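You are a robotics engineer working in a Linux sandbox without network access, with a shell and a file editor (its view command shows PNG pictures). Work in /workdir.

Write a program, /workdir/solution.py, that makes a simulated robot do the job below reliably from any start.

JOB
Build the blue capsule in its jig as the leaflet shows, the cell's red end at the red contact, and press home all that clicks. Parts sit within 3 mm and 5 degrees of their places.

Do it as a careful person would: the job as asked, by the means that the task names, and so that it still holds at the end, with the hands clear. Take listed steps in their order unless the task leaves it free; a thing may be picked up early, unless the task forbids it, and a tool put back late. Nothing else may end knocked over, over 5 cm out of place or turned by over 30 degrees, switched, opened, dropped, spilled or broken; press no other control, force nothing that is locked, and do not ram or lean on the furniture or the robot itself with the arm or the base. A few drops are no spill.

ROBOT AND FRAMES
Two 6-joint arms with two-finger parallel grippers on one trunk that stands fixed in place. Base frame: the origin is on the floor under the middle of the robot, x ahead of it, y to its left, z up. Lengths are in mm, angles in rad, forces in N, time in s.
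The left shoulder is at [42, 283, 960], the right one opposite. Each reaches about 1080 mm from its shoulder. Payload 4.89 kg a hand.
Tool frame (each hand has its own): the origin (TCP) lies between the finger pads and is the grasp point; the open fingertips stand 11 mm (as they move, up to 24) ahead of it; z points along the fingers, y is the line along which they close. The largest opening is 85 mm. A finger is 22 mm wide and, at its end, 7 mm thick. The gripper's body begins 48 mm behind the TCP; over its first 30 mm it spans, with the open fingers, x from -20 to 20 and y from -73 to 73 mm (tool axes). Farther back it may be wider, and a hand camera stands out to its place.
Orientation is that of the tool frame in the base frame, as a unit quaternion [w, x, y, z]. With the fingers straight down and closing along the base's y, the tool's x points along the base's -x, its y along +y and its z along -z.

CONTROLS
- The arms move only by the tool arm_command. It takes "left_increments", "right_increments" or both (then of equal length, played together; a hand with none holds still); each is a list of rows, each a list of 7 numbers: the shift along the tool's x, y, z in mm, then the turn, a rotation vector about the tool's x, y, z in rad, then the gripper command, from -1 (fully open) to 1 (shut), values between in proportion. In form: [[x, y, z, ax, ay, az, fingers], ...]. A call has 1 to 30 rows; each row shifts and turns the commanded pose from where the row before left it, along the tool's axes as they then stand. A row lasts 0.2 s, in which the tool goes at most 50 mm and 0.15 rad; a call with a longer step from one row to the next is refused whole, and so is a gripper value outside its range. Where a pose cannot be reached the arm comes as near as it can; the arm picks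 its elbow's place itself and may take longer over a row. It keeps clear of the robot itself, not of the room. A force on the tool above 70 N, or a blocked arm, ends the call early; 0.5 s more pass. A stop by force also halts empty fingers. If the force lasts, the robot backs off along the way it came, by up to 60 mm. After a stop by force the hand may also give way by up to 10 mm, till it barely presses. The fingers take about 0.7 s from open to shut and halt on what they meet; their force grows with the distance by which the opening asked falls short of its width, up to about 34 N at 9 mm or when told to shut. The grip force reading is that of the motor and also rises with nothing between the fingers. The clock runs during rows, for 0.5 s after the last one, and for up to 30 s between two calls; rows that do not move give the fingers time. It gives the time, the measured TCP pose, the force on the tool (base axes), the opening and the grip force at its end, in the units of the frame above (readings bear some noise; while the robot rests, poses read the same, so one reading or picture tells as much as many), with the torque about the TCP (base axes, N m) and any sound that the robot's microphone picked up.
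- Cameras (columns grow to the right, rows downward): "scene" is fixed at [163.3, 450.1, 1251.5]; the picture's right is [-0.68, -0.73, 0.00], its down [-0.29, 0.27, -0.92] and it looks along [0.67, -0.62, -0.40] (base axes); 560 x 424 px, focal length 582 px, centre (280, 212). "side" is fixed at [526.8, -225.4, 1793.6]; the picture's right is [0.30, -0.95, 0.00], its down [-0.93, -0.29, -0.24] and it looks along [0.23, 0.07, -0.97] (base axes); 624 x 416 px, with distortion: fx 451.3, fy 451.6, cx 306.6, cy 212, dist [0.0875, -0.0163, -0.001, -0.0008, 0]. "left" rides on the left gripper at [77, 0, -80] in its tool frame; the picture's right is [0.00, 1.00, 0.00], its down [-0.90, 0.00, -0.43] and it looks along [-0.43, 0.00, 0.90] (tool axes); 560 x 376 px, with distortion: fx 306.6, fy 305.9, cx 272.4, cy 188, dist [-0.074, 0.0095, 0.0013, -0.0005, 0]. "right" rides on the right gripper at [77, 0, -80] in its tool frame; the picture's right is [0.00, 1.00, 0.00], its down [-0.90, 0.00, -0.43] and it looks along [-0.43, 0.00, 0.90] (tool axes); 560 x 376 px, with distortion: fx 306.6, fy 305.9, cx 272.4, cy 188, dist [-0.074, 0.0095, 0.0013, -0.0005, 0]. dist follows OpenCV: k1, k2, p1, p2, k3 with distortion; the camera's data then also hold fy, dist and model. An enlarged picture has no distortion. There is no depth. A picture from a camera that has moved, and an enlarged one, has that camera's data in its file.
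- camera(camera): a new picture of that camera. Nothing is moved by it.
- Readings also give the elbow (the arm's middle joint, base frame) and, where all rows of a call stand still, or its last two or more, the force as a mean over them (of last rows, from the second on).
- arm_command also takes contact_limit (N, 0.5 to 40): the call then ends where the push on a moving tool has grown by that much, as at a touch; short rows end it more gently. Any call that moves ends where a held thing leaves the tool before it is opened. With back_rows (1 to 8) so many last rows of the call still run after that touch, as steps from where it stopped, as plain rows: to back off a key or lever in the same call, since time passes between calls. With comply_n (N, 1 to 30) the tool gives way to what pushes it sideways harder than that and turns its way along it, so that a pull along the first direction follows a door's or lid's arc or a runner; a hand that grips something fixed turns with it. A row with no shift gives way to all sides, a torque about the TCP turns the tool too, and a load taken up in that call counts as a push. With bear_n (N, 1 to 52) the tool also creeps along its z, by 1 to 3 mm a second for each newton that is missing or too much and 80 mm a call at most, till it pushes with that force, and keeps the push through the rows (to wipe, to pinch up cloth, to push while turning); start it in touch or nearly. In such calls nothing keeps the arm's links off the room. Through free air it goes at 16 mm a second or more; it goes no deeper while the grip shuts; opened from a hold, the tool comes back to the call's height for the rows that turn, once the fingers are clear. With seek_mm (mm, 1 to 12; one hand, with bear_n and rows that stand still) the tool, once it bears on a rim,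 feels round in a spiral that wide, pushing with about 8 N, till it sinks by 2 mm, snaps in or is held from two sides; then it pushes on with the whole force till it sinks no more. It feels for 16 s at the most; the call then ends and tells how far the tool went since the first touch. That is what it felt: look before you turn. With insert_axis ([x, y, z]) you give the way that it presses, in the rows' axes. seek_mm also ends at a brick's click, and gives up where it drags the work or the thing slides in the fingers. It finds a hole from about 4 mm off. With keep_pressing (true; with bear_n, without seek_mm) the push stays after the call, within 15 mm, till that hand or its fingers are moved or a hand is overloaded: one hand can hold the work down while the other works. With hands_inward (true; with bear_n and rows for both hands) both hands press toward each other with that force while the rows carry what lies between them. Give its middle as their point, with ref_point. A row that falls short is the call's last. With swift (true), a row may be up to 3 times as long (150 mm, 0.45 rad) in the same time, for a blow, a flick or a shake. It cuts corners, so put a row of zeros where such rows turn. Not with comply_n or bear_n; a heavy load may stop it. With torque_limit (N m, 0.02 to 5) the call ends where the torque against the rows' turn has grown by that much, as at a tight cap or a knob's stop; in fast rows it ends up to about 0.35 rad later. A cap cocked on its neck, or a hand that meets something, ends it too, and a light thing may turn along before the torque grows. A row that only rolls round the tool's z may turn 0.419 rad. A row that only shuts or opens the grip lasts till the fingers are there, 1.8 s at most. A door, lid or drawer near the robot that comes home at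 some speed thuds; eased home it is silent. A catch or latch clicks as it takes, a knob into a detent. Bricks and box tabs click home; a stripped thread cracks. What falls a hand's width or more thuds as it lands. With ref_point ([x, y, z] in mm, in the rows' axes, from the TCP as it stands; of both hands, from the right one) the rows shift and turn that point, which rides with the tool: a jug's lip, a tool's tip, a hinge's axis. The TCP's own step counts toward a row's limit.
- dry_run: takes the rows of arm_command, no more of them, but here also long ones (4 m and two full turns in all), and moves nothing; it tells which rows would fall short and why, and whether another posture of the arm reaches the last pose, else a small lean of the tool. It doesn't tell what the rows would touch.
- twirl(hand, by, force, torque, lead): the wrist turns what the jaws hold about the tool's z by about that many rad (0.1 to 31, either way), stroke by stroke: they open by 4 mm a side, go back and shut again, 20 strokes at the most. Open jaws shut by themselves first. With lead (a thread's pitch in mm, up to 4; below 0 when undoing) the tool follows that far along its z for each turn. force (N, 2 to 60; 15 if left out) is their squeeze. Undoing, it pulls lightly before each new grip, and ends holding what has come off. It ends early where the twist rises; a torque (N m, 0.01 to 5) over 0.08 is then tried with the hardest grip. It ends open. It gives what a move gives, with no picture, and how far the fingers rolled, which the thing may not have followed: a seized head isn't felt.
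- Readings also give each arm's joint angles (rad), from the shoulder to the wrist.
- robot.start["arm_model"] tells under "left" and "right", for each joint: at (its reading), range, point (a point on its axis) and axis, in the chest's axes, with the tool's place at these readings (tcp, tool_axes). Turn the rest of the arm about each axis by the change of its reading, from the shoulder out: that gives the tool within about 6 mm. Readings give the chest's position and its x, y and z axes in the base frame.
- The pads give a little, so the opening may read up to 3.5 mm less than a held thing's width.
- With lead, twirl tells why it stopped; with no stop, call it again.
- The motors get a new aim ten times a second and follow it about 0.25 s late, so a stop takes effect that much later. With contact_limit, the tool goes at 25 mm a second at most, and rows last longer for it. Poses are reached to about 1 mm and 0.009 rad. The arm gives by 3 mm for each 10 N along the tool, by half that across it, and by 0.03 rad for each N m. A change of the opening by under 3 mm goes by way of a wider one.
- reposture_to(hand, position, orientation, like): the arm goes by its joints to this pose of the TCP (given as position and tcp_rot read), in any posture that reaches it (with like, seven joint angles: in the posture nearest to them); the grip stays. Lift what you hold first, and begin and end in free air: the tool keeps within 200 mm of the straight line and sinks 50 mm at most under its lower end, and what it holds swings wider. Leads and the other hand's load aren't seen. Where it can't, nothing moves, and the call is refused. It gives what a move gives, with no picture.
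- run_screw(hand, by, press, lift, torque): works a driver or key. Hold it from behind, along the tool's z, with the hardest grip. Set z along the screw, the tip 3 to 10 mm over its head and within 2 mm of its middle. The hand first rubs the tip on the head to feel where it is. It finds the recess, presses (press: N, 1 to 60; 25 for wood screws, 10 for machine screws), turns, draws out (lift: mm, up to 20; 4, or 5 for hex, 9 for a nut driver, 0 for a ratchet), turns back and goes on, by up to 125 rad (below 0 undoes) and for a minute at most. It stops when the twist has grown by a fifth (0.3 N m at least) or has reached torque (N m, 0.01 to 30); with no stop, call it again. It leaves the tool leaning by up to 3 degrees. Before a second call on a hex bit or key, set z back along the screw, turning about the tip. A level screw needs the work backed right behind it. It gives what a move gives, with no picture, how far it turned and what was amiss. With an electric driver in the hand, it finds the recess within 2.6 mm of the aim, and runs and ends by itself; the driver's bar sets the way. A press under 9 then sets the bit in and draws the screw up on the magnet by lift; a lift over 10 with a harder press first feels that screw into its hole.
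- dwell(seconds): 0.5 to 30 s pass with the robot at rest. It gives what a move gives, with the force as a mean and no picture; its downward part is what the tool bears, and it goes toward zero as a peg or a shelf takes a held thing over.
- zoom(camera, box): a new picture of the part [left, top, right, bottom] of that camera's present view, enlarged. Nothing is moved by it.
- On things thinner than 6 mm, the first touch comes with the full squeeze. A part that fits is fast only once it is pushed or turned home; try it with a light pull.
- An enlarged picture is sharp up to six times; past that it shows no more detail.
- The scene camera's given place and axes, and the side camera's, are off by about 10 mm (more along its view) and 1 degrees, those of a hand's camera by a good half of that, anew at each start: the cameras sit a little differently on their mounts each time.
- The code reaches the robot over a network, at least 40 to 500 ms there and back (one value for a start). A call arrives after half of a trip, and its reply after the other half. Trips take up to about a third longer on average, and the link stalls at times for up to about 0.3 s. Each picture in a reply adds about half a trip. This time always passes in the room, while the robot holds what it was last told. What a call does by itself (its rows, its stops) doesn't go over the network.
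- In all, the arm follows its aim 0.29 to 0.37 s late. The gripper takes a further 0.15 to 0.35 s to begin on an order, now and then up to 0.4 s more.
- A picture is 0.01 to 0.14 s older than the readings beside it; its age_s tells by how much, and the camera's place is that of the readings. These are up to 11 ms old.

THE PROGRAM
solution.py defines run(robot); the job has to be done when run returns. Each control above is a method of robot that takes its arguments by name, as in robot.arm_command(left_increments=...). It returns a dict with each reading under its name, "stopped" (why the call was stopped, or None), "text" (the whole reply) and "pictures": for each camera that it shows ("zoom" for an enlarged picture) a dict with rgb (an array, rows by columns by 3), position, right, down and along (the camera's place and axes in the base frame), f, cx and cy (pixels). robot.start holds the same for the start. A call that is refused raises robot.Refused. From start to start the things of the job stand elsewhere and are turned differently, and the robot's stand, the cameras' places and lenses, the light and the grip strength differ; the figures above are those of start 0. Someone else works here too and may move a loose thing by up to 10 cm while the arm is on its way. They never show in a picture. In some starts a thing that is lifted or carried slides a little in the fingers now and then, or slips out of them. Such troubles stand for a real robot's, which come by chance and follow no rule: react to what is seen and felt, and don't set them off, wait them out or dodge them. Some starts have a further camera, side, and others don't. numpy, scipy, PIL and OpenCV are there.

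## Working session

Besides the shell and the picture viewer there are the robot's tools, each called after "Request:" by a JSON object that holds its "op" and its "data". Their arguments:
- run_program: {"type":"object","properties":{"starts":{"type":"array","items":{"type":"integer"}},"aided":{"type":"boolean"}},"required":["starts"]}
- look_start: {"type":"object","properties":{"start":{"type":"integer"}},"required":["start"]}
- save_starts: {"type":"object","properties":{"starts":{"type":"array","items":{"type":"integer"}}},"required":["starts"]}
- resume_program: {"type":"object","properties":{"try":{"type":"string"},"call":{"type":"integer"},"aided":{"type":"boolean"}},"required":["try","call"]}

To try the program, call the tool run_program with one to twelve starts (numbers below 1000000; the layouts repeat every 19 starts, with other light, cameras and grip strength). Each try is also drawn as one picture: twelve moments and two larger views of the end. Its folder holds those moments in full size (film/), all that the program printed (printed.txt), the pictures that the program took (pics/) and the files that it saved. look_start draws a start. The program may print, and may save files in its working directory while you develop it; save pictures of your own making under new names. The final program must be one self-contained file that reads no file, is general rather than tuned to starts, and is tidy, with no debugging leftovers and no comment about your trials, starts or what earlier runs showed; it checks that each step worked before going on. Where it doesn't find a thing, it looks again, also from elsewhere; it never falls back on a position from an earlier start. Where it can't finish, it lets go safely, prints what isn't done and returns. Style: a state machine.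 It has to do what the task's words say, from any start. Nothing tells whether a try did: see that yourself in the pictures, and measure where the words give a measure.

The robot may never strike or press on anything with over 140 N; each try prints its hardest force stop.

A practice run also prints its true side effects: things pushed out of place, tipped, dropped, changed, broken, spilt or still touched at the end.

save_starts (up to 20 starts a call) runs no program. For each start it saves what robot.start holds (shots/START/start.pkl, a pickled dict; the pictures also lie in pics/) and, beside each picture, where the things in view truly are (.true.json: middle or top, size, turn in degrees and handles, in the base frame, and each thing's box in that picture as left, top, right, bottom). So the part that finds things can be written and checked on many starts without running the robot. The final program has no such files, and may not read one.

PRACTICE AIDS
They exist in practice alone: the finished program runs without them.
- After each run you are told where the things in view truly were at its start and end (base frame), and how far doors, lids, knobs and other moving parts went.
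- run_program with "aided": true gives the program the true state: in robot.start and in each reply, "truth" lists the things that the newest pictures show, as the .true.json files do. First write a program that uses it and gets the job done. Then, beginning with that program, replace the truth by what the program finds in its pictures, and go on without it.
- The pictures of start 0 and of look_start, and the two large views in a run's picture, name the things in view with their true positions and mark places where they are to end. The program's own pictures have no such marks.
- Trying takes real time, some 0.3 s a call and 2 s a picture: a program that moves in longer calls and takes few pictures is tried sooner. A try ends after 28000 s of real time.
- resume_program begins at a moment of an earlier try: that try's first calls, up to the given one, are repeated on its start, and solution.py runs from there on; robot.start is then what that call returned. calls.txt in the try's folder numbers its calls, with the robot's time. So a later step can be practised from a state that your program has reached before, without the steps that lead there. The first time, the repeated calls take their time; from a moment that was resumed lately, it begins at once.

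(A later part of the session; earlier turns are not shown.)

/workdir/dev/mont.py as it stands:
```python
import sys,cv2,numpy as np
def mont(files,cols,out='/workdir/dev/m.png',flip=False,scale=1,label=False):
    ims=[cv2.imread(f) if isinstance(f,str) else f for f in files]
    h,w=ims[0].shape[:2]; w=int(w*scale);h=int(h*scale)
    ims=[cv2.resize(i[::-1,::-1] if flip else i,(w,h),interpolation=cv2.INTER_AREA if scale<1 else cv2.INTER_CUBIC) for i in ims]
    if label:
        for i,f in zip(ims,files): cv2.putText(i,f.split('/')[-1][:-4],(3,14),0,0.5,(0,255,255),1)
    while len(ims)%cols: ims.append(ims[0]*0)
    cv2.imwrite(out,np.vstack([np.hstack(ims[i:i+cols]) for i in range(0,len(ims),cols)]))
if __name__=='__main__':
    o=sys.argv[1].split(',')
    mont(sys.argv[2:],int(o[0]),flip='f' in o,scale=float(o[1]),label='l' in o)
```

Request:
{"op": "run_program", "data": {"starts": [219,220,221,238,239,240,241,242,243,244,245,246], "aided": true}}

```text
start 219: the program ran to its end; ended at 1570 s after 988 calls; force stops 0; side effects: none; picture: runs/039_start219/film.png
truly, at the start (base frame, mm): rubber buffer middle [691.0, -13.0, 758.0], turned 119.0 degrees; rubber buffer middle [701.0, 253.0, 758.0], turned 149.0 degrees; brass sensor middle [648.0, 325.0, 757.0], turned -48.0 degrees; drying cartridge middle [744.0, 49.0, 758.0], turned 167.0 degrees; logger board middle [710.0, -105.0, 747.0], turned -63.0 degrees; green cell middle [904.0, 36.0, 749.0], turned -133.0 degrees; radio module middle [905.0, -29.0, 748.0], turned -138.0 degrees; beeper module middle [617.0, -356.0, 748.0], turned 34.0 degrees; upper shell middle [931.0, -209.0, 753.0], turned -79.0 degrees; push pin middle [645.0, 253.0, 751.0], turned -106.0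 degrees; push pin middle [935.0, -371.0, 751.0], turned -107.0 degrees; rubber bung middle [638.0, -216.0, 747.0], turned -73.0 degrees; kitting block middle [738.0, -290.0, 749.0], turned -90.0 degrees; kitting block middle [814.0, 263.0, 749.0], turned -93.0 degrees
truly, at the end (base frame, mm): rubber buffer middle [808.0, -120.0, 769.0], turned -103.0 degrees; rubber buffer middle [808.0, 28.0, 769.0], turned 45.0 degrees; brass sensor middle [808.0, -74.0, 768.0], turned -42.0 degrees; drying cartridge middle [808.0, -97.0, 769.0], turned 56.0 degrees; logger board middle [808.0, -23.0, 782.0], turned -90.0 degrees; green cell middle [808.0, -22.0, 763.0], turned -90.0 degrees; radio module middle [808.0, -25.0, 786.0], turned -90.0 degrees; beeper module middle [810.0, -48.0, 785.0], turned 90.0 degrees; upper shell middle [808.0, -46.0, 787.0], turned -90.0 degrees; push pin middle [808.0, 28.0, 798.0], turned -173.0 degrees; push pin middle [808.0, -120.0, 798.0], turned -46.0 degrees; rubber bung middle [808.0, -46.0, 802.0], turned 76.0 degrees; kitting block middle [738.0, -290.0, 749.0], turned -90.0 degrees
built 12

start 220: the program ran to its end; ended at 2193 s after 1029 calls; force stops 0; side effects: none; picture: runs/039_start220/film.png
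truly, at the start (base frame, mm): rubber buffer middle [934.0, 252.0, 776.0], turned -102.0 degrees; rubber buffer middle [663.0, 332.0, 758.0], turned 77.0 degrees; brass sensor middle [876.0, 339.0, 757.0], turned 166.0 degrees; drying cartridge middle [714.0, 19.0, 747.0], turned 88.0 degrees; logger board middle [717.0, -148.0, 751.0], turned -52.0 degrees; green cell middle [687.0, 66.0, 749.0], turned 135.0 degrees; radio module middle [847.0, 101.0, 747.0], turned 144.0 degrees; beeper module middle [641.0, -253.0, 748.0], turned -19.0 degrees; upper shell middle [916.0, -310.0, 753.0], turned -115.0 degrees; push pin middle [904.0, 17.0, 751.0], turned -107.0 degrees; push pin middle [612.0, -3.0, 751.0], turned -143.0 degrees; rubber bung middle [941.0, -150.0, 747.0], turned -103.0 degrees; kitting block middle [738.0, -290.0, 749.0], turned -90.0 degrees; kitting block middle [846.0, 203.0, 749.0], turned -86.0 degrees; lower shell middle [808.0, -45.0, 771.0], turned -90.0 degrees
truly, at the end (base frame, mm): rubber buffer middle [808.0, -119.0, 769.0], turned -174.0 degrees; rubber buffer middle [808.0, 29.0, 769.0], turned -22.0 degrees; brass sensor middle [807.0, -74.0, 768.0], turned -115.0 degrees; drying cartridge middle [808.0, -97.0, 769.0], turned 176.0 degrees; logger board middle [808.0, -22.0, 782.0], turned -90.0 degrees; green cell middle [808.0, -21.0, 763.0], turned -90.0 degrees; radio module middle [808.0, -24.0, 786.0], turned -90.0 degrees; beeper module middle [810.0, -48.0, 785.0], turned -90.0 degrees; upper shell middle [808.0, -45.0, 787.0], turned -90.0 degrees; push pin middle [808.0, -119.0, 798.0], turned -50.0 degrees; push pin middle [808.0, 29.0, 798.0], turned -80.0 degrees; rubber bung middle [808.0, -45.0, 802.0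], turned -60.0 degrees; kitting block middle [738.0, -290.0, 749.0], turned -90.0 degrees
built 12

start 221: the program ran to its end; ended at 1739 s after 1139 calls; force stops 0; side effects: logger lower tipped; logger lower was pushed out of place; picture: runs/039_start221/film.png
truly, at the start (base frame, mm): rubber buffer middle [926.0, 105.0, 776.0], turned 170.0 degrees; rubber buffer middle [973.0, 115.0, 758.0], turned -9.0 degrees; brass sensor middle [745.0, -242.0, 757.0], turned -76.0 degrees; drying cartridge middle [707.0, 126.0, 758.0], turned 75.0 degrees; logger board middle [851.0, -542.0, 747.0], turned -79.0 degrees; green cell middle [712.0, -104.0, 749.0], turned -24.0 degrees; radio module middle [759.0, 222.0, 748.0], turned 167.0 degrees; beeper module middle [969.0, -321.0, 748.0], turned -167.0 degrees; upper shell middle [989.0, -426.0, 753.0], turned 0.0 degrees; push pin middle [765.0, 7.0, 751.0], turned -53.0 degrees; push pin middle [720.0, -180.0, 751.0], turned -78.0 degrees; rubber bung middle [769.0, -294.0, 747.0], turned 25.0 degrees; lower shell middle [858.0, -145.0, 771.0], turned -90.0 degrees; kitting block middle [788.0, -390.0, 749.0], turned -90.0 degrees; kitting block middle [838.0, 120.0, 749.0], turned -90.0 degrees
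truly, at the end (base frame, mm): rubber buffer middle [771.0, -178.0, 769.0], turned -90.0 degrees; rubber buffer middle [770.0, -30.0, 769.0], turned -90.0 degrees; brass sensor middle [771.0, -132.0, 768.0], turned -156.0 degrees; drying cartridge middle [770.0, -156.0, 768.0], turned 84.0 degrees; logger board middle [758.0, -81.0, 769.0], turned -90.0 degrees; green cell middle [777.0, -80.0, 769.0], turned -90.0 degrees; radio module middle [754.0, -83.0, 769.0], turned -90.0 degrees; beeper module middle [749.0, -106.0, 775.0], turned -120.0 degrees; upper shell middle [752.0, -104.0, 769.0], turned 91.0 degrees; push pin middle [740.0, -30.0, 769.0], turned -90.0 degrees; push pin middle [742.0, -178.0, 769.0], turned -90.0 degrees; rubber bung middle [728.0, -88.0, 747.0], turned 33.0 degrees; lower shell middle [768.0, -104.0, 769.0], turned -90.0 degrees; kitting block middle [788.0, -390.0, 749.0], turned -90.0 degrees
built 11

start 238: the program ran to its end; ended at 523 s after 356 calls; force stops 0; side effects: logger lower was pushed out of place; picture: runs/039_start238/film.png
truly, at the start (base frame, mm): rubber buffer middle [691.0, -13.0, 758.0], turned 119.0 degrees; rubber buffer middle [701.0, 253.0, 758.0], turned 149.0 degrees; brass sensor middle [648.0, 325.0, 757.0], turned -48.0 degrees; drying cartridge middle [744.0, 49.0, 758.0], turned 167.0 degrees; logger board middle [710.0, -105.0, 747.0], turned -63.0 degrees; green cell middle [904.0, 36.0, 749.0], turned -133.0 degrees; radio module middle [905.0, -29.0, 748.0], turned -138.0 degrees; beeper module middle [617.0, -356.0, 748.0], turned 34.0 degrees; upper shell middle [931.0, -209.0, 753.0], turned -79.0 degrees; push pin middle [645.0, 253.0, 751.0], turned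 -106.0 degrees; push pin middle [935.0, -371.0, 751.0], turned -107.0 degrees; rubber bung middle [638.0, -216.0, 747.0], turned -73.0 degrees; kitting block middle [814.0, 263.0, 749.0], turned -93.0 degrees; kitting block middle [738.0, -290.0, 749.0], turned -90.0 degrees; lower shell middle [808.0, -45.0, 771.0], turned -90.0 degrees
truly, at the end (base frame, mm): rubber buffer middle [691.0, -13.0, 758.0], turned 119.0 degrees; rubber buffer middle [701.0, 253.0, 758.0], turned 149.0 degrees; brass sensor middle [648.0, 325.0, 757.0], turned -48.0 degrees; drying cartridge middle [744.0, 49.0, 758.0], turned 167.0 degrees; logger board middle [710.0, -105.0, 747.0], turned -63.0 degrees; green cell middle [697.0, 121.0, 762.0], turned 21.0 degrees; radio module middle [905.0, -29.0, 748.0], turned -138.0 degrees; beeper module middle [617.0, -356.0, 748.0], turned 34.0 degrees; upper shell middle [931.0, -209.0, 753.0], turned -79.0 degrees; push pin middle [645.0, 253.0, 751.0], turned -106.0 degrees; push pin middle [935.0, -371.0, 751.0], turned -107.0 degrees; rubber bung middle [638.0, -216.0, 747.0], turned -73.0 degrees
built 0

start 239: the program ran to its end; ended at 1125 s after 710 calls; force stops 0; side effects: logger beeper on the floor; picture: runs/039_start239/film.png
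truly, at the start (base frame, mm): rubber buffer middle [934.0, 252.0, 776.0], turned -102.0 degrees; rubber buffer middle [663.0, 332.0, 758.0], turned 77.0 degrees; brass sensor middle [876.0, 339.0, 757.0], turned 166.0 degrees; drying cartridge middle [714.0, 19.0, 747.0], turned 88.0 degrees; logger board middle [717.0, -148.0, 751.0], turned -52.0 degrees; green cell middle [687.0, 66.0, 749.0], turned 135.0 degrees; radio module middle [847.0, 101.0, 747.0], turned 144.0 degrees; beeper module middle [641.0, -253.0, 748.0], turned -19.0 degrees; upper shell middle [916.0, -309.0, 753.0], turned -115.0 degrees; push pin middle [904.0, 18.0, 751.0], turned -107.0 degrees; push pin middle [612.0, -3.0, 751.0], turned -143.0 degrees; rubber bung middle [941.0, -150.0, 747.0], turned -103.0 degrees; kitting block middle [738.0, -290.0, 749.0], turned -90.0 degrees; lower shell middle [808.0, -45.0, 771.0], turned -90.0 degrees; kitting block middle [846.0, 203.0, 749.0], turned -86.0 degrees
truly, at the end (base frame, mm): rubber buffer middle [808.0, -119.0, 769.0], turned 171.0 degrees; rubber buffer middle [807.0, 29.0, 769.0], turned -150.0 degrees; brass sensor middle [808.0, -74.0, 768.0], turned -60.0 degrees; drying cartridge middle [808.0, -97.0, 769.0], turned -65.0 degrees; logger board middle [807.0, -22.0, 782.0], turned -90.0 degrees; green cell middle [808.0, -21.0, 763.0], turned -90.0 degrees; radio module middle [858.0, 114.0, 747.0], turned -177.0 degrees; beeper module middle [932.0, 1495.0, 7.0], turned -123.0 degrees; upper shell middle [916.0, -309.0, 753.0], turned -115.0 degrees; push pin middle [904.0, 18.0, 751.0], turned -107.0 degrees; push pin middle [612.0, -3.0, 751.0], turned -143.0 degrees; rubber bung middle [941.0, -150.0, 747.0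], turned -103.0 degrees; kitting block middle [738.0, -290.0, 749.0], turned -90.0 degrees; lower shell middle [808.0, -45.0, 771.0], turned -90.0 degrees
built 6

start 240: the program ran to its end; ended at 403 s after 350 calls; force stops 0; side effects: logger sensor on the floor; picture: runs/039_start240/film.png
truly, at the start (base frame, mm): rubber buffer middle [926.0, 105.0, 776.0], turned 170.0 degrees; rubber buffer middle [973.0, 115.0, 758.0], turned -9.0 degrees; brass sensor middle [745.0, -242.0, 757.0], turned -76.0 degrees; drying cartridge middle [707.0, 126.0, 758.0], turned 75.0 degrees; logger board middle [851.0, -542.0, 747.0], turned -79.0 degrees; green cell middle [712.0, -104.0, 749.0], turned -24.0 degrees; radio module middle [759.0, 222.0, 748.0], turned 167.0 degrees; beeper module middle [969.0, -321.0, 748.0], turned -167.0 degrees; upper shell middle [989.0, -426.0, 753.0], turned 0.0 degrees; push pin middle [765.0, 7.0, 751.0], turned -53.0 degrees; push pin middle [720.0, -180.0, 751.0], turned -78.0 degrees; rubber bung middle [769.0, -294.0, 747.0], turned 25.0 degrees; kitting block middle [838.0, 120.0, 749.0], turned -90.0 degrees
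truly, at the end (base frame, mm): rubber buffer middle [926.0, 105.0, 776.0], turned 170.0 degrees; rubber buffer middle [973.0, 115.0, 758.0], turned -9.0 degrees; brass sensor middle [580.0, 39.0, 11.0], turned -134.0 degrees; drying cartridge middle [707.0, 126.0, 758.0], turned 75.0 degrees; logger board middle [851.0, -542.0, 747.0], turned -79.0 degrees; green cell middle [859.0, -121.0, 763.0], turned -90.0 degrees; radio module middle [759.0, 222.0, 748.0], turned 167.0 degrees; beeper module middle [969.0, -321.0, 748.0], turned -167.0 degrees; upper shell middle [989.0, -426.0, 753.0], turned 0.0 degrees; push pin middle [765.0, 7.0, 751.0], turned -53.0 degrees; push pin middle [720.0, -180.0, 751.0], turned -78.0 degrees; rubber bung middle [769.0, -294.0, 747.0], turned 25.0 degrees
built 1

start 241: the program ran to its end; ended at 2039 s after 1378 calls; force stops 0; side effects: none; picture: runs/039_start241/film.png
truly, at the start (base frame, mm): rubber buffer middle [802.0, 114.0, 776.0], turned 37.0 degrees; rubber buffer middle [853.0, 118.0, 776.0], turned 65.0 degrees; brass sensor middle [735.0, 58.0, 751.0], turned 115.0 degrees; drying cartridge middle [721.0, 165.0, 776.0], turned 144.0 degrees; logger board middle [752.0, -414.0, 765.0], turned -70.0 degrees; green cell middle [938.0, -88.0, 753.0], turned -21.0 degrees; radio module middle [984.0, -29.0, 748.0], turned 141.0 degrees; beeper module middle [793.0, -149.0, 748.0], turned -151.0 degrees; upper shell middle [920.0, -399.0, 753.0], turned 64.0 degrees; push pin middle [686.0, -213.0, 751.0], turned -140.0 degrees; push pin middle [800.0, -263.0, 750.0], turned 134.0 degrees; rubber bung middle [755.0, -492.0, 747.0], turned -162.0 degrees; kitting block middle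 [744.0, -387.0, 749.0], turned -89.0 degrees; kitting block middle [816.0, 160.0, 749.0], turned -65.0 degrees; lower shell middle [858.0, -145.0, 771.0], turned -90.0 degrees
truly, at the end (base frame, mm): rubber buffer middle [858.0, -72.0, 769.0], turned 19.0 degrees; rubber buffer middle [858.0, -220.0, 769.0], turned -84.0 degrees; brass sensor middle [858.0, -174.0, 768.0], turned 31.0 degrees; drying cartridge middle [859.0, -198.0, 769.0], turned -162.0 degrees; green cell middle [858.0, -122.0, 763.0], turned -90.0 degrees; radio module middle [858.0, -125.0, 786.0], turned -91.0 degrees; beeper module middle [860.0, -149.0, 785.0], turned 90.0 degrees; upper shell middle [858.0, -146.0, 787.0], turned 90.0 degrees; push pin middle [746.0, 64.0, 747.0], turned -162.0 degrees; push pin middle [858.0, -72.0, 798.0], turned 157.0 degrees; rubber bung middle [755.0, -492.0, 747.0], turned -162.0 degrees; kitting block middle [744.0, -387.0, 749.0], turned -89.0 degrees; lower shell middle [858.0, -146.0, 771.0], turned -90.0 degrees
built 10

start 242: the program ran to its end; ended at 2313 s after 1138 calls; force stops 0; side effects: none; picture: runs/039_start242/film.png
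truly, at the start (base frame, mm): rubber buffer middle [901.0, -35.0, 752.0], turned 86.0 degrees; rubber buffer middle [749.0, 201.0, 776.0], turned 29.0 degrees; brass sensor middle [666.0, 194.0, 757.0], turned -121.0 degrees; drying cartridge middle [635.0, 128.0, 758.0], turned -129.0 degrees; logger board middle [652.0, -109.0, 747.0], turned -177.0 degrees; green cell middle [941.0, 259.0, 749.0], turned -84.0 degrees; radio module middle [704.0, -19.0, 748.0], turned -153.0 degrees; beeper module middle [840.0, -276.0, 748.0], turned 135.0 degrees; upper shell middle [956.0, -404.0, 753.0], turned 61.0 degrees; push pin middle [747.0, -34.0, 751.0], turned -115.0 degrees; push pin middle [666.0, -175.0, 751.0], turned -166.0 degrees; rubber bung middle [683.0, -483.0, 747.0], turned 5.0 degrees; kitting block middle [738.0, -340.0, 749.0], turned -90.0 degrees; kitting block middle [823.0, 212.0, 749.0], turned -73.0 degrees; lower shell middle [808.0, -95.0, 771.0], turned -90.0 degrees
truly, at the end (base frame, mm): rubber buffer middle [808.0, -21.0, 769.0], turned 125.0 degrees; rubber buffer middle [808.0, -169.0, 769.0], turned 136.0 degrees; brass sensor middle [809.0, -124.0, 768.0], turned -70.0 degrees; drying cartridge middle [808.0, -147.0, 769.0], turned 31.0 degrees; logger board middle [808.0, -72.0, 782.0], turned -90.0 degrees; green cell middle [808.0, -71.0, 763.0], turned -90.0 degrees; radio module middle [808.0, -74.0, 786.0], turned -90.0 degrees; beeper module middle [810.0, -98.0, 785.0], turned 90.0 degrees; upper shell middle [808.0, -95.0, 787.0], turned 90.0 degrees; push pin middle [808.0, -21.0, 798.0], turned -125.0 degrees; push pin middle [808.0, -169.0, 798.0], turned -175.0 degrees; rubber bung middle [683.0, -483.0, 747.0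], turned 5.0 degrees; lower shell middle [808.0, -95.0, 771.0], turned -90.0 degrees; kitting block middle [738.0, -340.0, 749.0], turned -90.0 degrees; capsule leaflet middle [1078.0, -1.0, 873.0], turned -86.0 degrees; kitting block middle [823.0, 212.0, 749.0], turned -73.0 degrees
built 10

start 243: the program ran to its end; ended at 1198 s after 656 calls; force stops 0; side effects: none; picture: runs/039_start243/film.png
truly, at the start (base frame, mm): rubber buffer middle [626.0, -99.0, 758.0], turned 154.0 degrees; rubber buffer middle [852.0, 151.0, 758.0], turned 3.0 degrees; brass sensor middle [712.0, -274.0, 757.0], turned -164.0 degrees; drying cartridge middle [600.0, -179.0, 758.0], turned 114.0 degrees; logger board middle [790.0, -552.0, 757.0], turned 2.0 degrees; green cell middle [790.0, -94.0, 749.0], turned 143.0 degrees; radio module middle [652.0, 100.0, 748.0], turned 151.0 degrees; beeper module middle [726.0, -582.0, 748.0], turned 81.0 degrees; upper shell middle [920.0, -597.0, 753.0], turned 87.0 degrees; push pin middle [948.0, -202.0, 751.0], turned -138.0 degrees; push pin middle [660.0, -279.0, 751.0], turned -109.0 degrees; rubber bung middle [736.0, -214.0, 748.0], turned -56.0 degrees; kitting block middle [716.0, -466.0, 749.0], turned -88.0 degrees; kitting block middle [788.0, 20.0, 749.0], turned -90.0 degrees; lower shell middle [808.0, -245.0, 771.0], turned -90.0 degrees
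truly, at the end (base frame, mm): rubber buffer middle [807.0, -318.0, 769.0], turned -79.0 degrees; rubber buffer middle [807.0, -170.0, 769.0], turned -119.0 degrees; brass sensor middle [808.0, -273.0, 768.0], turned -79.0 degrees; drying cartridge middle [808.0, -296.0, 769.0], turned 10.0 degrees; logger board middle [807.0, -221.0, 782.0], turned -90.0 degrees; green cell middle [808.0, -221.0, 763.0], turned -90.0 degrees; radio module middle [652.0, 100.0, 748.0], turned 151.0 degrees; beeper module middle [723.0, -383.0, 747.0], turned 2.0 degrees; upper shell middle [920.0, -597.0, 753.0], turned 87.0 degrees; push pin middle [948.0, -202.0, 751.0], turned -138.0 degrees; push pin middle [660.0, -279.0, 751.0], turned -109.0 degrees; rubber bung middle [736.0, -214.0, 748.0], turned -56.0 degrees; kitting block middle [716.0, -466.0, 749.0], turned -88.0 degrees; lower shell middle [808.0, -245.0, 771.0], turned -90.0 degrees
built 6

start 244: the program ran to its end; ended at 716 s after 533 calls; force stops 0; side effects: none; picture: runs/039_start244/film.png
truly, at the start (base frame, mm): rubber buffer middle [735.0, -122.0, 758.0], turned -134.0 degrees; rubber buffer middle [1039.0, -260.0, 758.0], turned -10.0 degrees; brass sensor middle [875.0, 165.0, 757.0], turned -17.0 degrees; drying cartridge middle [819.0, 121.0, 758.0], turned 49.0 degrees; logger board middle [866.0, -434.0, 763.0], turned -178.0 degrees; green cell middle [794.0, -143.0, 749.0], turned 127.0 degrees; radio module middle [900.0, -92.0, 748.0], turned -69.0 degrees; beeper module middle [734.0, -579.0, 760.0], turned -20.0 degrees; upper shell middle [986.0, -635.0, 753.0], turned -142.0 degrees; push pin middle [764.0, -380.0, 751.0], turned -116.0 degrees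; push pin middle [764.0, -244.0, 751.0], turned -155.0 degrees; rubber bung middle [937.0, -492.0, 747.0], turned 51.0 degrees; kitting block middle [792.0, -500.0, 749.0], turned -88.0 degrees
truly, at the end (base frame, mm): rubber buffer middle [735.0, -122.0, 758.0], turned -134.0 degrees; rubber buffer middle [1039.0, -260.0, 758.0], turned -10.0 degrees; brass sensor middle [908.0, -273.0, 768.0], turned 142.0 degrees; drying cartridge middle [869.0, -82.0, 747.0], turned 46.0 degrees; logger board middle [866.0, -434.0, 763.0], turned -178.0 degrees; green cell middle [908.0, -221.0, 763.0], turned -90.0 degrees; radio module middle [900.0, -92.0, 748.0], turned -69.0 degrees; beeper module middle [734.0, -579.0, 760.0], turned -20.0 degrees; upper shell middle [986.0, -635.0, 753.0], turned -142.0 degrees; push pin middle [764.0, -380.0, 751.0], turned -116.0 degrees; push pin middle [764.0, -244.0, 751.0], turned -155.0 degrees; rubber bung middle [937.0, -492.0, 747.0], turned 51.0 degrees; lower shell middle [908.0, -245.0, 771.0], turned -90.0 degrees; kitting block middle [888.0, 20.0, 749.0], turned -90.0 degrees; kitting block middle [792.0, -500.0, 749.0], turned -88.0 degrees; capsule leaflet middle [1190.0, -125.0, 873.0], turned -93.0 degrees
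built 2

start 245: the program ran to its end; ended at 786 s after 495 calls; force stops 0; side effects: none; picture: runs/039_start245/film.png
truly, at the start (base frame, mm): rubber buffer middle [630.0, 45.0, 758.0], turned -170.0 degrees; rubber buffer middle [660.0, -27.0, 758.0], turned -97.0 degrees; brass sensor middle [721.0, -192.0, 751.0], turned 95.0 degrees; drying cartridge middle [688.0, 187.0, 758.0], turned 43.0 degrees; logger board middle [747.0, -377.0, 765.0], turned 166.0 degrees; green cell middle [700.0, -95.0, 749.0], turned 17.0 degrees; radio module middle [871.0, -49.0, 748.0], turned -77.0 degrees; beeper module middle [818.0, -549.0, 748.0], turned -14.0 degrees; upper shell middle [1042.0, -428.0, 753.0], turned 129.0 degrees; push pin middle [678.0, -207.0, 751.0], turned -20.0 degrees; push pin middle [894.0, -311.0, 751.0], turned -60.0 degrees; rubber bung middle [606.0, -477.0, 747.0], turned -122.0 degrees; kitting block middle [726.0, -433.0, 749.0], turned -73.0 degrees; lower shell middle [808.0, -195.0, 771.0], turned -90.0 degrees; kitting block middle [788.0, 70.0, 749.0], turned -90.0 degrees
truly, at the end (base frame, mm): rubber buffer middle [630.0, 45.0, 758.0], turned -170.0 degrees; rubber buffer middle [660.0, -27.0, 758.0], turned -97.0 degrees; brass sensor middle [808.0, -224.0, 768.0], turned -53.0 degrees; drying cartridge middle [793.0, -167.0, 759.0], turned 2.0 degrees; logger board middle [747.0, -377.0, 765.0], turned 166.0 degrees; green cell middle [808.0, -171.0, 763.0], turned -91.0 degrees; radio module middle [871.0, -49.0, 748.0], turned -77.0 degrees; beeper module middle [818.0, -549.0, 748.0], turned -14.0 degrees; upper shell middle [1042.0, -428.0, 753.0], turned 129.0 degrees; push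 pin middle [678.0, -207.0, 751.0], turned -20.0 degrees; push pin middle [894.0, -311.0, 751.0], turned -60.0 degrees; rubber bung middle [606.0, -477.0, 747.0], turned -122.0 degrees; lower shell middle [808.0, -195.0, 771.0], turned -90.0 degrees; kitting block middle [726.0, -433.0, 749.0], turned -73.0 degrees; capsule leaflet middle [1035.0, -81.0, 873.0], turned -92.0 degrees; kitting block middle [788.0, 70.0, 749.0], turned -90.0 degrees
built 2

start 246: the program ran to its end; ended at 517 s after 383 calls; force stops 0; side effects: logger lower was pushed out of place; picture: runs/039_start246/film.png
truly, at the start (base frame, mm): rubber buffer middle [632.0, 188.0, 758.0], turned 52.0 degrees; rubber buffer middle [828.0, 186.0, 769.0], turned 88.0 degrees; brass sensor middle [760.0, 48.0, 757.0], turned -146.0 degrees; drying cartridge middle [900.0, 112.0, 758.0], turned 110.0 degrees; logger board middle [699.0, -125.0, 747.0], turned 136.0 degrees; green cell middle [848.0, 63.0, 749.0], turned -161.0 degrees; radio module middle [704.0, -11.0, 748.0], turned -86.0 degrees; beeper module middle [925.0, -113.0, 748.0], turned -38.0 degrees; upper shell middle [799.0, -493.0, 753.0], turned -179.0 degrees; push pin middle [883.0, -56.0, 751.0], turned 128.0 degrees; push pin middle [621.0, -161.0, 751.0], turned -120.0 degrees; rubber bung middle [630.0, -7.0, 747.0], turned -73.0 degrees; kitting block middle [738.0, -340.0, 749.0], turned -90.0 degrees; lower shell middle [808.0, -95.0, 771.0], turned -90.0 degrees; kitting block middle [788.0, 170.0, 749.0], turned -90.0 degrees
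truly, at the end (base frame, mm): rubber buffer middle [632.0, 188.0, 758.0], turned 52.0 degrees; rubber buffer middle [828.0, 186.0, 769.0], turned 88.0 degrees; brass sensor middle [760.0, 48.0, 757.0], turned -146.0 degrees; drying cartridge middle [900.0, 112.0, 758.0], turned 110.0 degrees; logger board middle [699.0, -125.0, 747.0], turned 136.0 degrees; green cell middle [680.0, -198.0, 767.0], turned 0.0 degrees; radio module middle [704.0, -11.0, 748.0], turned -86.0 degrees; beeper module middle [925.0, -113.0, 748.0], turned -38.0 degrees; upper shell middle [799.0, -493.0, 753.0], turned -179.0 degrees; push pin middle [883.0, -56.0, 751.0], turned 128.0 degrees; push pin middle [621.0, -161.0, 751.0], turned -120.0 degrees; rubber bung middle [630.0, -7.0, 747.0], turned -73.0 degrees; lower shell middle [703.0, -198.0, 775.0], turned 0.0 degrees; kitting block middle [738.0, -340.0, 749.0], turned -90.0 degrees
built 0
```

```bash
cd /workdir; cat dev/spin_guard.txt; for s in 238 246; do echo "=== $s"; grep -E 'DROP|TROUBLE|located|rake|plan|took|END' runs/039_start$s/log.txt | sed -n 4,16p | cut -c1-170; done;  echo "=== 221"; grep -E 'DROP|TROUBLE|located|rake|plan|took|END' runs/039_start221/log.txt | sed -n '/DROP rubber bung/,$p' | head -12 | cut -c1-170; for r in 035 037 039; do echo -n "$r drops: "; cat runs/${r}_*/log.txt | grep -c DROP; done; for s in 239 240 243 244 245; do echo "=== $s"; tac runs/039_start$s/log.txt | sed '/DROP/q' | tac | grep -E 'DROP|TROUBLE|located|rake|plan|took|END' | grep -v ' 0.00 moved' | head -24 | cut -c1-170; done
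```

```text
=== 238
[114] DROP cell 9 10 [-0.5  56.84 53.37]
[115] TROUBLE test drop
[125]   located cell [808.   11.5 769.6] yaw 1.0 tilt 91.2 0.53 moved [-0.05 -1.37  9.78]
[195]   located cell [1039.8 -648.   742.6] yaw -1.4 tilt 18.2 0.00 moved [-7.86  1.94  6.6 ]
[202]   located cell [807.9  11.2 768.9] yaw 1.1 tilt 90.7 0.54 moved [ -0.4  -36.39  -5.74]
[209]   located cell [808.1  11.5 769. ] yaw -0.1 tilt 91.1 0.64 moved [-0.29 23.88 -5.83]
[215]   located cell [ 684.1 -123.6  791.5] yaw -7.0 tilt 56.2 0.00 moved [-100.47   -6.75   14.75]
[221]   located cell [807.9  11.2 768.9] yaw 0.8 tilt 90.9 0.58 moved [-0.13 -0.31 -0.03]
[221]   plan 2.01 best 4.90 right w 18.00 tilt 0.00 tip [-0.12  0.99 32.39] FERRY [670.2 107.2 750.2] yaw 113.3 tilt 90.9
[228]   took 17.00 18.00
[239]   located cell [667.9 110.  762. ] yaw -66.6 tilt 88.8 0.46 moved [-1.64  1.2  -0.79]
[356] END 0
=== 246
[122]   located cell [878.   75.8 748.7] yaw -75.2 tilt 89.7 0.72 moved [-0.66  5.68 -0.43]
[122]   plan 5.23 best 2.65 left w 69.00 tilt 0.00 tip [-4.85 -1.23 32.38] FERRY [ 685.  -168.   748.8] yaw -7.7 tilt 89.7
[129]   took 66.60 69.00
[140]   located cell [ 685.3 -168.1  748.8] yaw -9.1 tilt 90.0 0.84 moved [0.37 0.12 0.25]
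[140]   plan 3.19 best 2.65 right w 17.90 tilt 7.25 tip [-1.04 -3.86 32.4 ] 
[147]   took 18.10 17.90
[148] DROP cell 10 12 [ 0.13 56.64 53.51]
[149] TROUBLE test drop
[157]   located cell [807.9 -39.8 768.8] yaw -1.1 tilt 90.0 0.65 moved [ 0.47 -0.4  10.09]
[157]   plan 2.04 best 2.65 right w 21.00 tilt 0.00 tip [-0.08  1.   32.4 ] FERRY [ 647.6 -199.4  748.8] yaw 88.9 tilt 90.0
[164]   took 16.80 21.00
[174]   located cell [ 647.3 -198.5  767. ] yaw -89.4 tilt 89.3 0.40 moved [-0.68  0.53 -0.06]
[240]   located cell [1106.2 -703.6  740.1] yaw -6.7 tilt 14.8 0.00 moved [ 9.74 -1.49  6.96]
=== 221
035 drops: 47
037 drops: 37
039 drops: 51
=== 239
[487] DROP beeper module 17 19 [-43.84 194.86  55.99]
[488] TROUBLE test drop
[568]   located beeper module [ 682.6 -242.8  750.2] yaw 155.9 tilt 67.0 0.49 moved [-1.35  3.35 -7.71]
[582]   located beeper module [807.  -75.4 770.4] yaw 148.9 tilt 2.3 0.52 moved [ -0.01 -29.02  -4.53]
[588]   located beeper module [806.8 -75.  770. ] yaw 156.3 tilt 1.3 0.54 moved [-0.15 31.27 -8.74]
[708]   located beeper module [ 698.6 -243.   748.7] yaw -91.9 tilt 47.6 0.44 moved [  0.23   2.21 -12.62]
[708] TROUBLE there is no way to take the beeper module
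[710] END 6
=== 240
[140] DROP sensor 12 14 [ -0.47 -27.27  32.45]
[141] TROUBLE test drop
[149]   located sensor [ 850.5 -178.3  764.9] yaw 84.7 tilt 68.1 0.52 moved [ 6.78  4.91 12.36]
[220]   located sensor [ 850.2 -178.8  764.9] yaw 3.3 tilt 68.4 0.46 moved [  5.88 -24.75  -2.76]
[226]   located sensor [ 850.9 -178.3  765.1] yaw -16.1 tilt 68.1 0.54 moved [ 6.64 35.67 -2.59]
[232]   located sensor [ 850.4 -178.7  765.2] yaw -45.3 tilt 68.3 0.59 moved [-0.54 -0.29  0.08]
[232]   plan 5.48 best 2.13 right w 24.00 tilt 14.32 tip [-1.58 -2.28 12.8 ] FERRY [ 742.  -115.7  749.8] yaw 22.2 tilt 68.3
[239]   took 21.60 24.00
[240] TROUBLE the right arm was stopped: stopped in row 12 (right hand): the held thing left the tool; the commanded pose is now the measured one
[350] END 1
=== 243
[425] DROP beeper module 8 23 [-53.21 -84.08  38.6 ]
[426] TROUBLE test drop
[433]   located beeper module [ 753.3 -389.7  767.5] yaw -175.5 tilt 128.4 0.33 moved [  0.01 -50.14  14.47]
[453]   located beeper module [ 722.6 -376.5  746.7] yaw 4.6 tilt 87.3 0.81 moved [-0.04 -0.62 -0.66]
[453] TROUBLE there is no way to take the beeper module
[509]   located beeper module [ 722.8 -376.4  746.8] yaw -176.9 tilt 88.1 0.85 moved [ 0.57  0.03 -6.08]
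[509] TROUBLE there is no way to take the beeper module
[517]   located beeper module [ 811.5 -169.9  767.8] yaw -2.3 tilt 15.0 0.59 moved [  2.83  18.14 -19.51]
[523]   located beeper module [ 806.6 -275.4  770.6] yaw 2.2 tilt 5.0 0.55 moved [ -0.61 -28.58  -4.85]
[529]   located beeper module [ 805.6 -273.7  778.3] yaw -5.5 tilt 15.9 0.31 moved [-0.14 31.81 -1.3 ]
[656] END 6
=== 244
[279] DROP drying cartridge 11 21 [-17.7   47.6   67.19]
[280] TROUBLE test drop
[306]   located drying cartridge [881.6 -95.2 747. ] yaw -134.1 tilt 90.1 0.81 moved [-0.37  0.58  0.41]
[306] TROUBLE there is no way to take the drying cartridge
[369]   located drying cartridge [855.6 -70.5 746.9] yaw 45.9 tilt 89.9 0.84 moved [-0.19  0.46 -0.19]
[369] TROUBLE there is no way to take the drying cartridge
[377]   located drying cartridge [ 903.9 -129.7  748.2] yaw 10.4 tilt 32.6 0.23 moved [  4.51  50.88 -10.33]
[383]   located drying cartridge [ 866.8 -279.6  770.2] yaw -45.6 tilt 142.5 0.11 moved [-45.59 -43.51 -17.81]
[389]   located drying cartridge [ 956.5 -308.3  741.7] yaw 21.2 tilt 32.5 0.22 moved [ 43.1  -10.06 -16.87]
[395]   located drying cartridge [ 900.5 -148.1  741.6] yaw 19.8 tilt 44.0 0.20 moved [-9.55 -0.74 -8.9 ]
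[453]   located drying cartridge [855.5 -70.1 747.8] yaw 45.9 tilt 89.9 0.80 moved [-0.19  0.33 -0.19]
[453] TROUBLE there is no way to take the drying cartridge
[475]   located drying cartridge [881.5 -95.4 747.1] yaw 50.1 tilt 90.1 0.82 moved [-0.09  0.33  0.42]
[475] TROUBLE there is no way to take the drying cartridge
[531]   located drying cartridge [855.6 -70.4 746.8] yaw 46.2 tilt 89.9 0.83 moved [ 0.19  0.24 -0.48]
[531] TROUBLE there is no way to take the drying cartridge
[533] END 2
=== 245
[252] DROP drying cartridge 15 23 [-13.04  -6.72  56.36]
[253] TROUBLE test drop
[260]   located drying cartridge [ 792.9 -150.1  758.8] yaw -1.7 tilt 89.1 0.56 moved [ -2.84  34.   -20.33]
[279]   located drying cartridge [ 793.5 -150.   758.9] yaw -0.5 tilt 89.8 0.59 moved [-0.48  0.27  0.45]
[279] TROUBLE there is no way to take the drying cartridge
[332]   located drying cartridge [ 793.3 -185.9  758.5] yaw -0.6 tilt 90.1 0.71 moved [-0.28  0.93 -1.2 ]
[332] TROUBLE there is no way to take the drying cartridge
[340]   located drying cartridge [790.7 -89.5 776.2] yaw 72.4 tilt 82.4 0.18 moved [-0.16 45.88  4.9 ]
[346]   located drying cartridge [ 773.3 -196.2  777.1] yaw -0.4 tilt 89.5 0.18 moved [-35.23  17.59   3.51]
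[352]   located drying cartridge [ 772.6 -237.4  772.1] yaw 21.8 tilt 59.2 0.17 moved [-34.68   2.95 -12.9 ]
[358]   located drying cartridge [818.2 -87.3 762. ] yaw 32.3 tilt 22.8 0.16 moved [ 9.14  9.6  -0.04]
[415]   located drying cartridge [ 793.4 -149.8  759.2] yaw -0.5 tilt 89.9 0.63 moved [-1.08  0.11  0.25]
[415] TROUBLE there is no way to take the drying cartridge
[434]   located drying cartridge [ 793.7 -150.   758.9] yaw -0.5 tilt 89.8 0.75 moved [0.19 0.11 0.61]
[434] TROUBLE there is no way to take the drying cartridge
[493]   located drying cartridge [ 793.4 -149.9  759. ] yaw -0.4 tilt 89.8 0.62 moved [-0.55  0.55  0.3 ]
[493] TROUBLE there is no way to take the drying cartridge
[495] END 2
```

```bash
cd /workdir; sed -n '/^\[148\]/,/^\[174\]/p' runs/039_start246/log.txt | cut -c1-200; sed -n '/^\[221\]/,/^\[239\]/p' runs/039_start238/log.txt | cut -c1-200; cat src/68_steps.py; ls runs/039_start246 | grep -E '^v01[5-7]'; python dev/mont.py 1,0.75 runs/039_start246/v0157_loc.jpg runs/039_start246/v0174_loc.jpg runs/039_start238/v0239_loc.jpg; grep -A14 'STATE insert 0' runs/039_start245/log.txt | cut -c1-150
```

```text
[148] DROP cell 10 12 [ 0.13 56.64 53.51]
[149] TROUBLE test drop
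[149] STATE recover 0 cpu 28 clock 256.60
[151] STATE look_again 0 cpu 28 clock 259.50
[157]   located cell [807.9 -39.8 768.8] yaw -1.1 tilt 90.0 0.65 moved [ 0.47 -0.4  10.09]
[157] STATE choose_grasp 0 cpu 28 clock 267.10
[157]   plan 2.04 best 2.65 right w 21.00 tilt 0.00 tip [-0.08  1.   32.4 ] FERRY [ 647.6 -199.4  748.8] yaw 88.9 tilt 90.0
[157] STATE pick 0 cpu 30 clock 267.10
[159]   hover support 0.85
[164]   took 16.80 21.00
[164] STATE set_down 0 cpu 30 clock 279.40
[166]    reply {'contact_limit': 3} stopped in row 3 (right hand)
[166]     lower 3 [ 0.43  0.82 18.55] F [-0.8 -0.6  0.5]
[168] STATE locate 0 cpu 30 clock 288.20
[174]   located cell [ 647.3 -198.5  767. ] yaw -89.4 tilt 89.3 0.40 moved [-0.68  0.53 -0.06]
[221]   located cell [807.9  11.2 768.9] yaw 0.8 tilt 90.9 0.58 moved [-0.13 -0.31 -0.03]
[221] STATE choose_grasp 0 cpu 40 clock 361.70
[221]   plan 2.01 best 4.90 right w 18.00 tilt 0.00 tip [-0.12  0.99 32.39] FERRY [670.2 107.2 750.2] yaw 113.3 tilt 90.9
[221] STATE pick 0 cpu 42 clock 361.70
[223]   hover support 0.68
[228]   took 17.00 18.00
[228] STATE set_down 0 cpu 42 clock 375.00
[230]    reply {'contact_limit': 3} heard: snap / stopped in row 5 (right hand)
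[230]     lower 3 [-0.34  0.66 13.56] F [ 0.1 -0.7  0.4]
[232] STATE locate 0 cpu 42 clock 385.50
[239]   located cell [667.9 110.  762. ] yaw -66.6 tilt 88.8 0.46 moved [-1.64  1.2  -0.79]
# --------------------------------------------------------------------- the leaflet's steps

# A part's seat is given in its base's frame. It first meets its guides depth mm above the seat.
# It is eased into them with the touch, and pushed home with the force at most, both in N.
# One that clicks has points to press on, along its base.
Step = collections.namedtuple("Step", "kind base seat depth touch force press_points", defaults=[()])
STEPS = [
    Step(CELL, LOWER_SHELL, shifted(CELL.rest, [-56.45, 0, 15]), 18.0, 8, 24, [0]),
    Step(SENSOR, LOWER_SHELL, pose([SENSOR_X, 0, FLOOR_Z]), 10.9, 7, 12),
    Step(CARTRIDGE, LOWER_SHELL, pose([CARTRIDGE_X, 0, FLOOR_Z]), 10.9, 7, 12),
    *(Step(BUFFER, LOWER_SHELL, pose([x, 0, FLOOR_Z]), 44.1, 10, 15) for x in (-POST_X, POST_X)),
    Step(BOARD, LOWER_SHELL, pose([-23, 0, PILLAR_Z]), 5.5, 4, 7),
    Step(BEEPER, BOARD, pose([*BEEPER_SOCKET, SOCKET_Z - 5.8]), 5.8, 6, 18, [0]),
    Step(RADIO, BOARD, pose([*RADIO_SOCKET, SOCKET_Z - 5.9]), 5.9, 6, 18, [0]),
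    Step(UPPER_SHELL, LOWER_SHELL, pose([0, 0, RIM_Z]), 5.4, 8, 30, [-55, 55]),
    *(Step(PIN, UPPER_SHELL, pose([x, 0, 26 - 13.2]), 13.2, 6, 25, [0]) for x in (-POST_X, POST_X)),
    Step(BUNG, UPPER_SHELL, pose([0, 0, 26 - 5.57]), 5.57, 14, 25, [0]),
]
v0157_loc.jpg
v0174_loc.jpg
[147] STATE insert 0 cpu 25 clock 257.60
[151]       creep [ 808.78 -139.56    2.35] [0.2 0.2 0.1]
[152]       creep [ 808.78 -139.46    0.65] [-0.7 -0.2 -0.9]
[153]       creep [ 808.68 -139.66   -1.45] [ 0.   0.2 -0.7]
[153] STATE push_home 0 cpu 25 clock 266.40
[154]    reply {'contact_limit': 8} stopped in row 12 (right hand)
[154]     lower 8 [ 0.36 -0.    4.55] F [ 0.2  0.1 -0.7]
[155]    reply {'contact_limit': 14.399999999999999} heard: snap
[155]     lower 14.40 [0.21 0.45 0.35] F [-2.1  1.4 11.2]
[157] STATE tick_off 0 cpu 25 clock 276.80
[157] STATE next_step 1 cpu 25 clock 276.80
[157] STATE locate 1 cpu 25 clock 276.80
[164]   located sensor [ 738.8 -191.8  751.3] yaw 94.6 tilt 90.0 0.90 moved [-0.42  0.12 -0.62]
[164] STATE choose_grasp 1 cpu 26 clock 289.60
[164]   plan 4.91 best 2.13 right w 21.90 tilt 34.18 tip [-1.44  0.83 12.28] FERRY [ 680.  -120.   739.7] yaw -37.5 tilt 0.0
```

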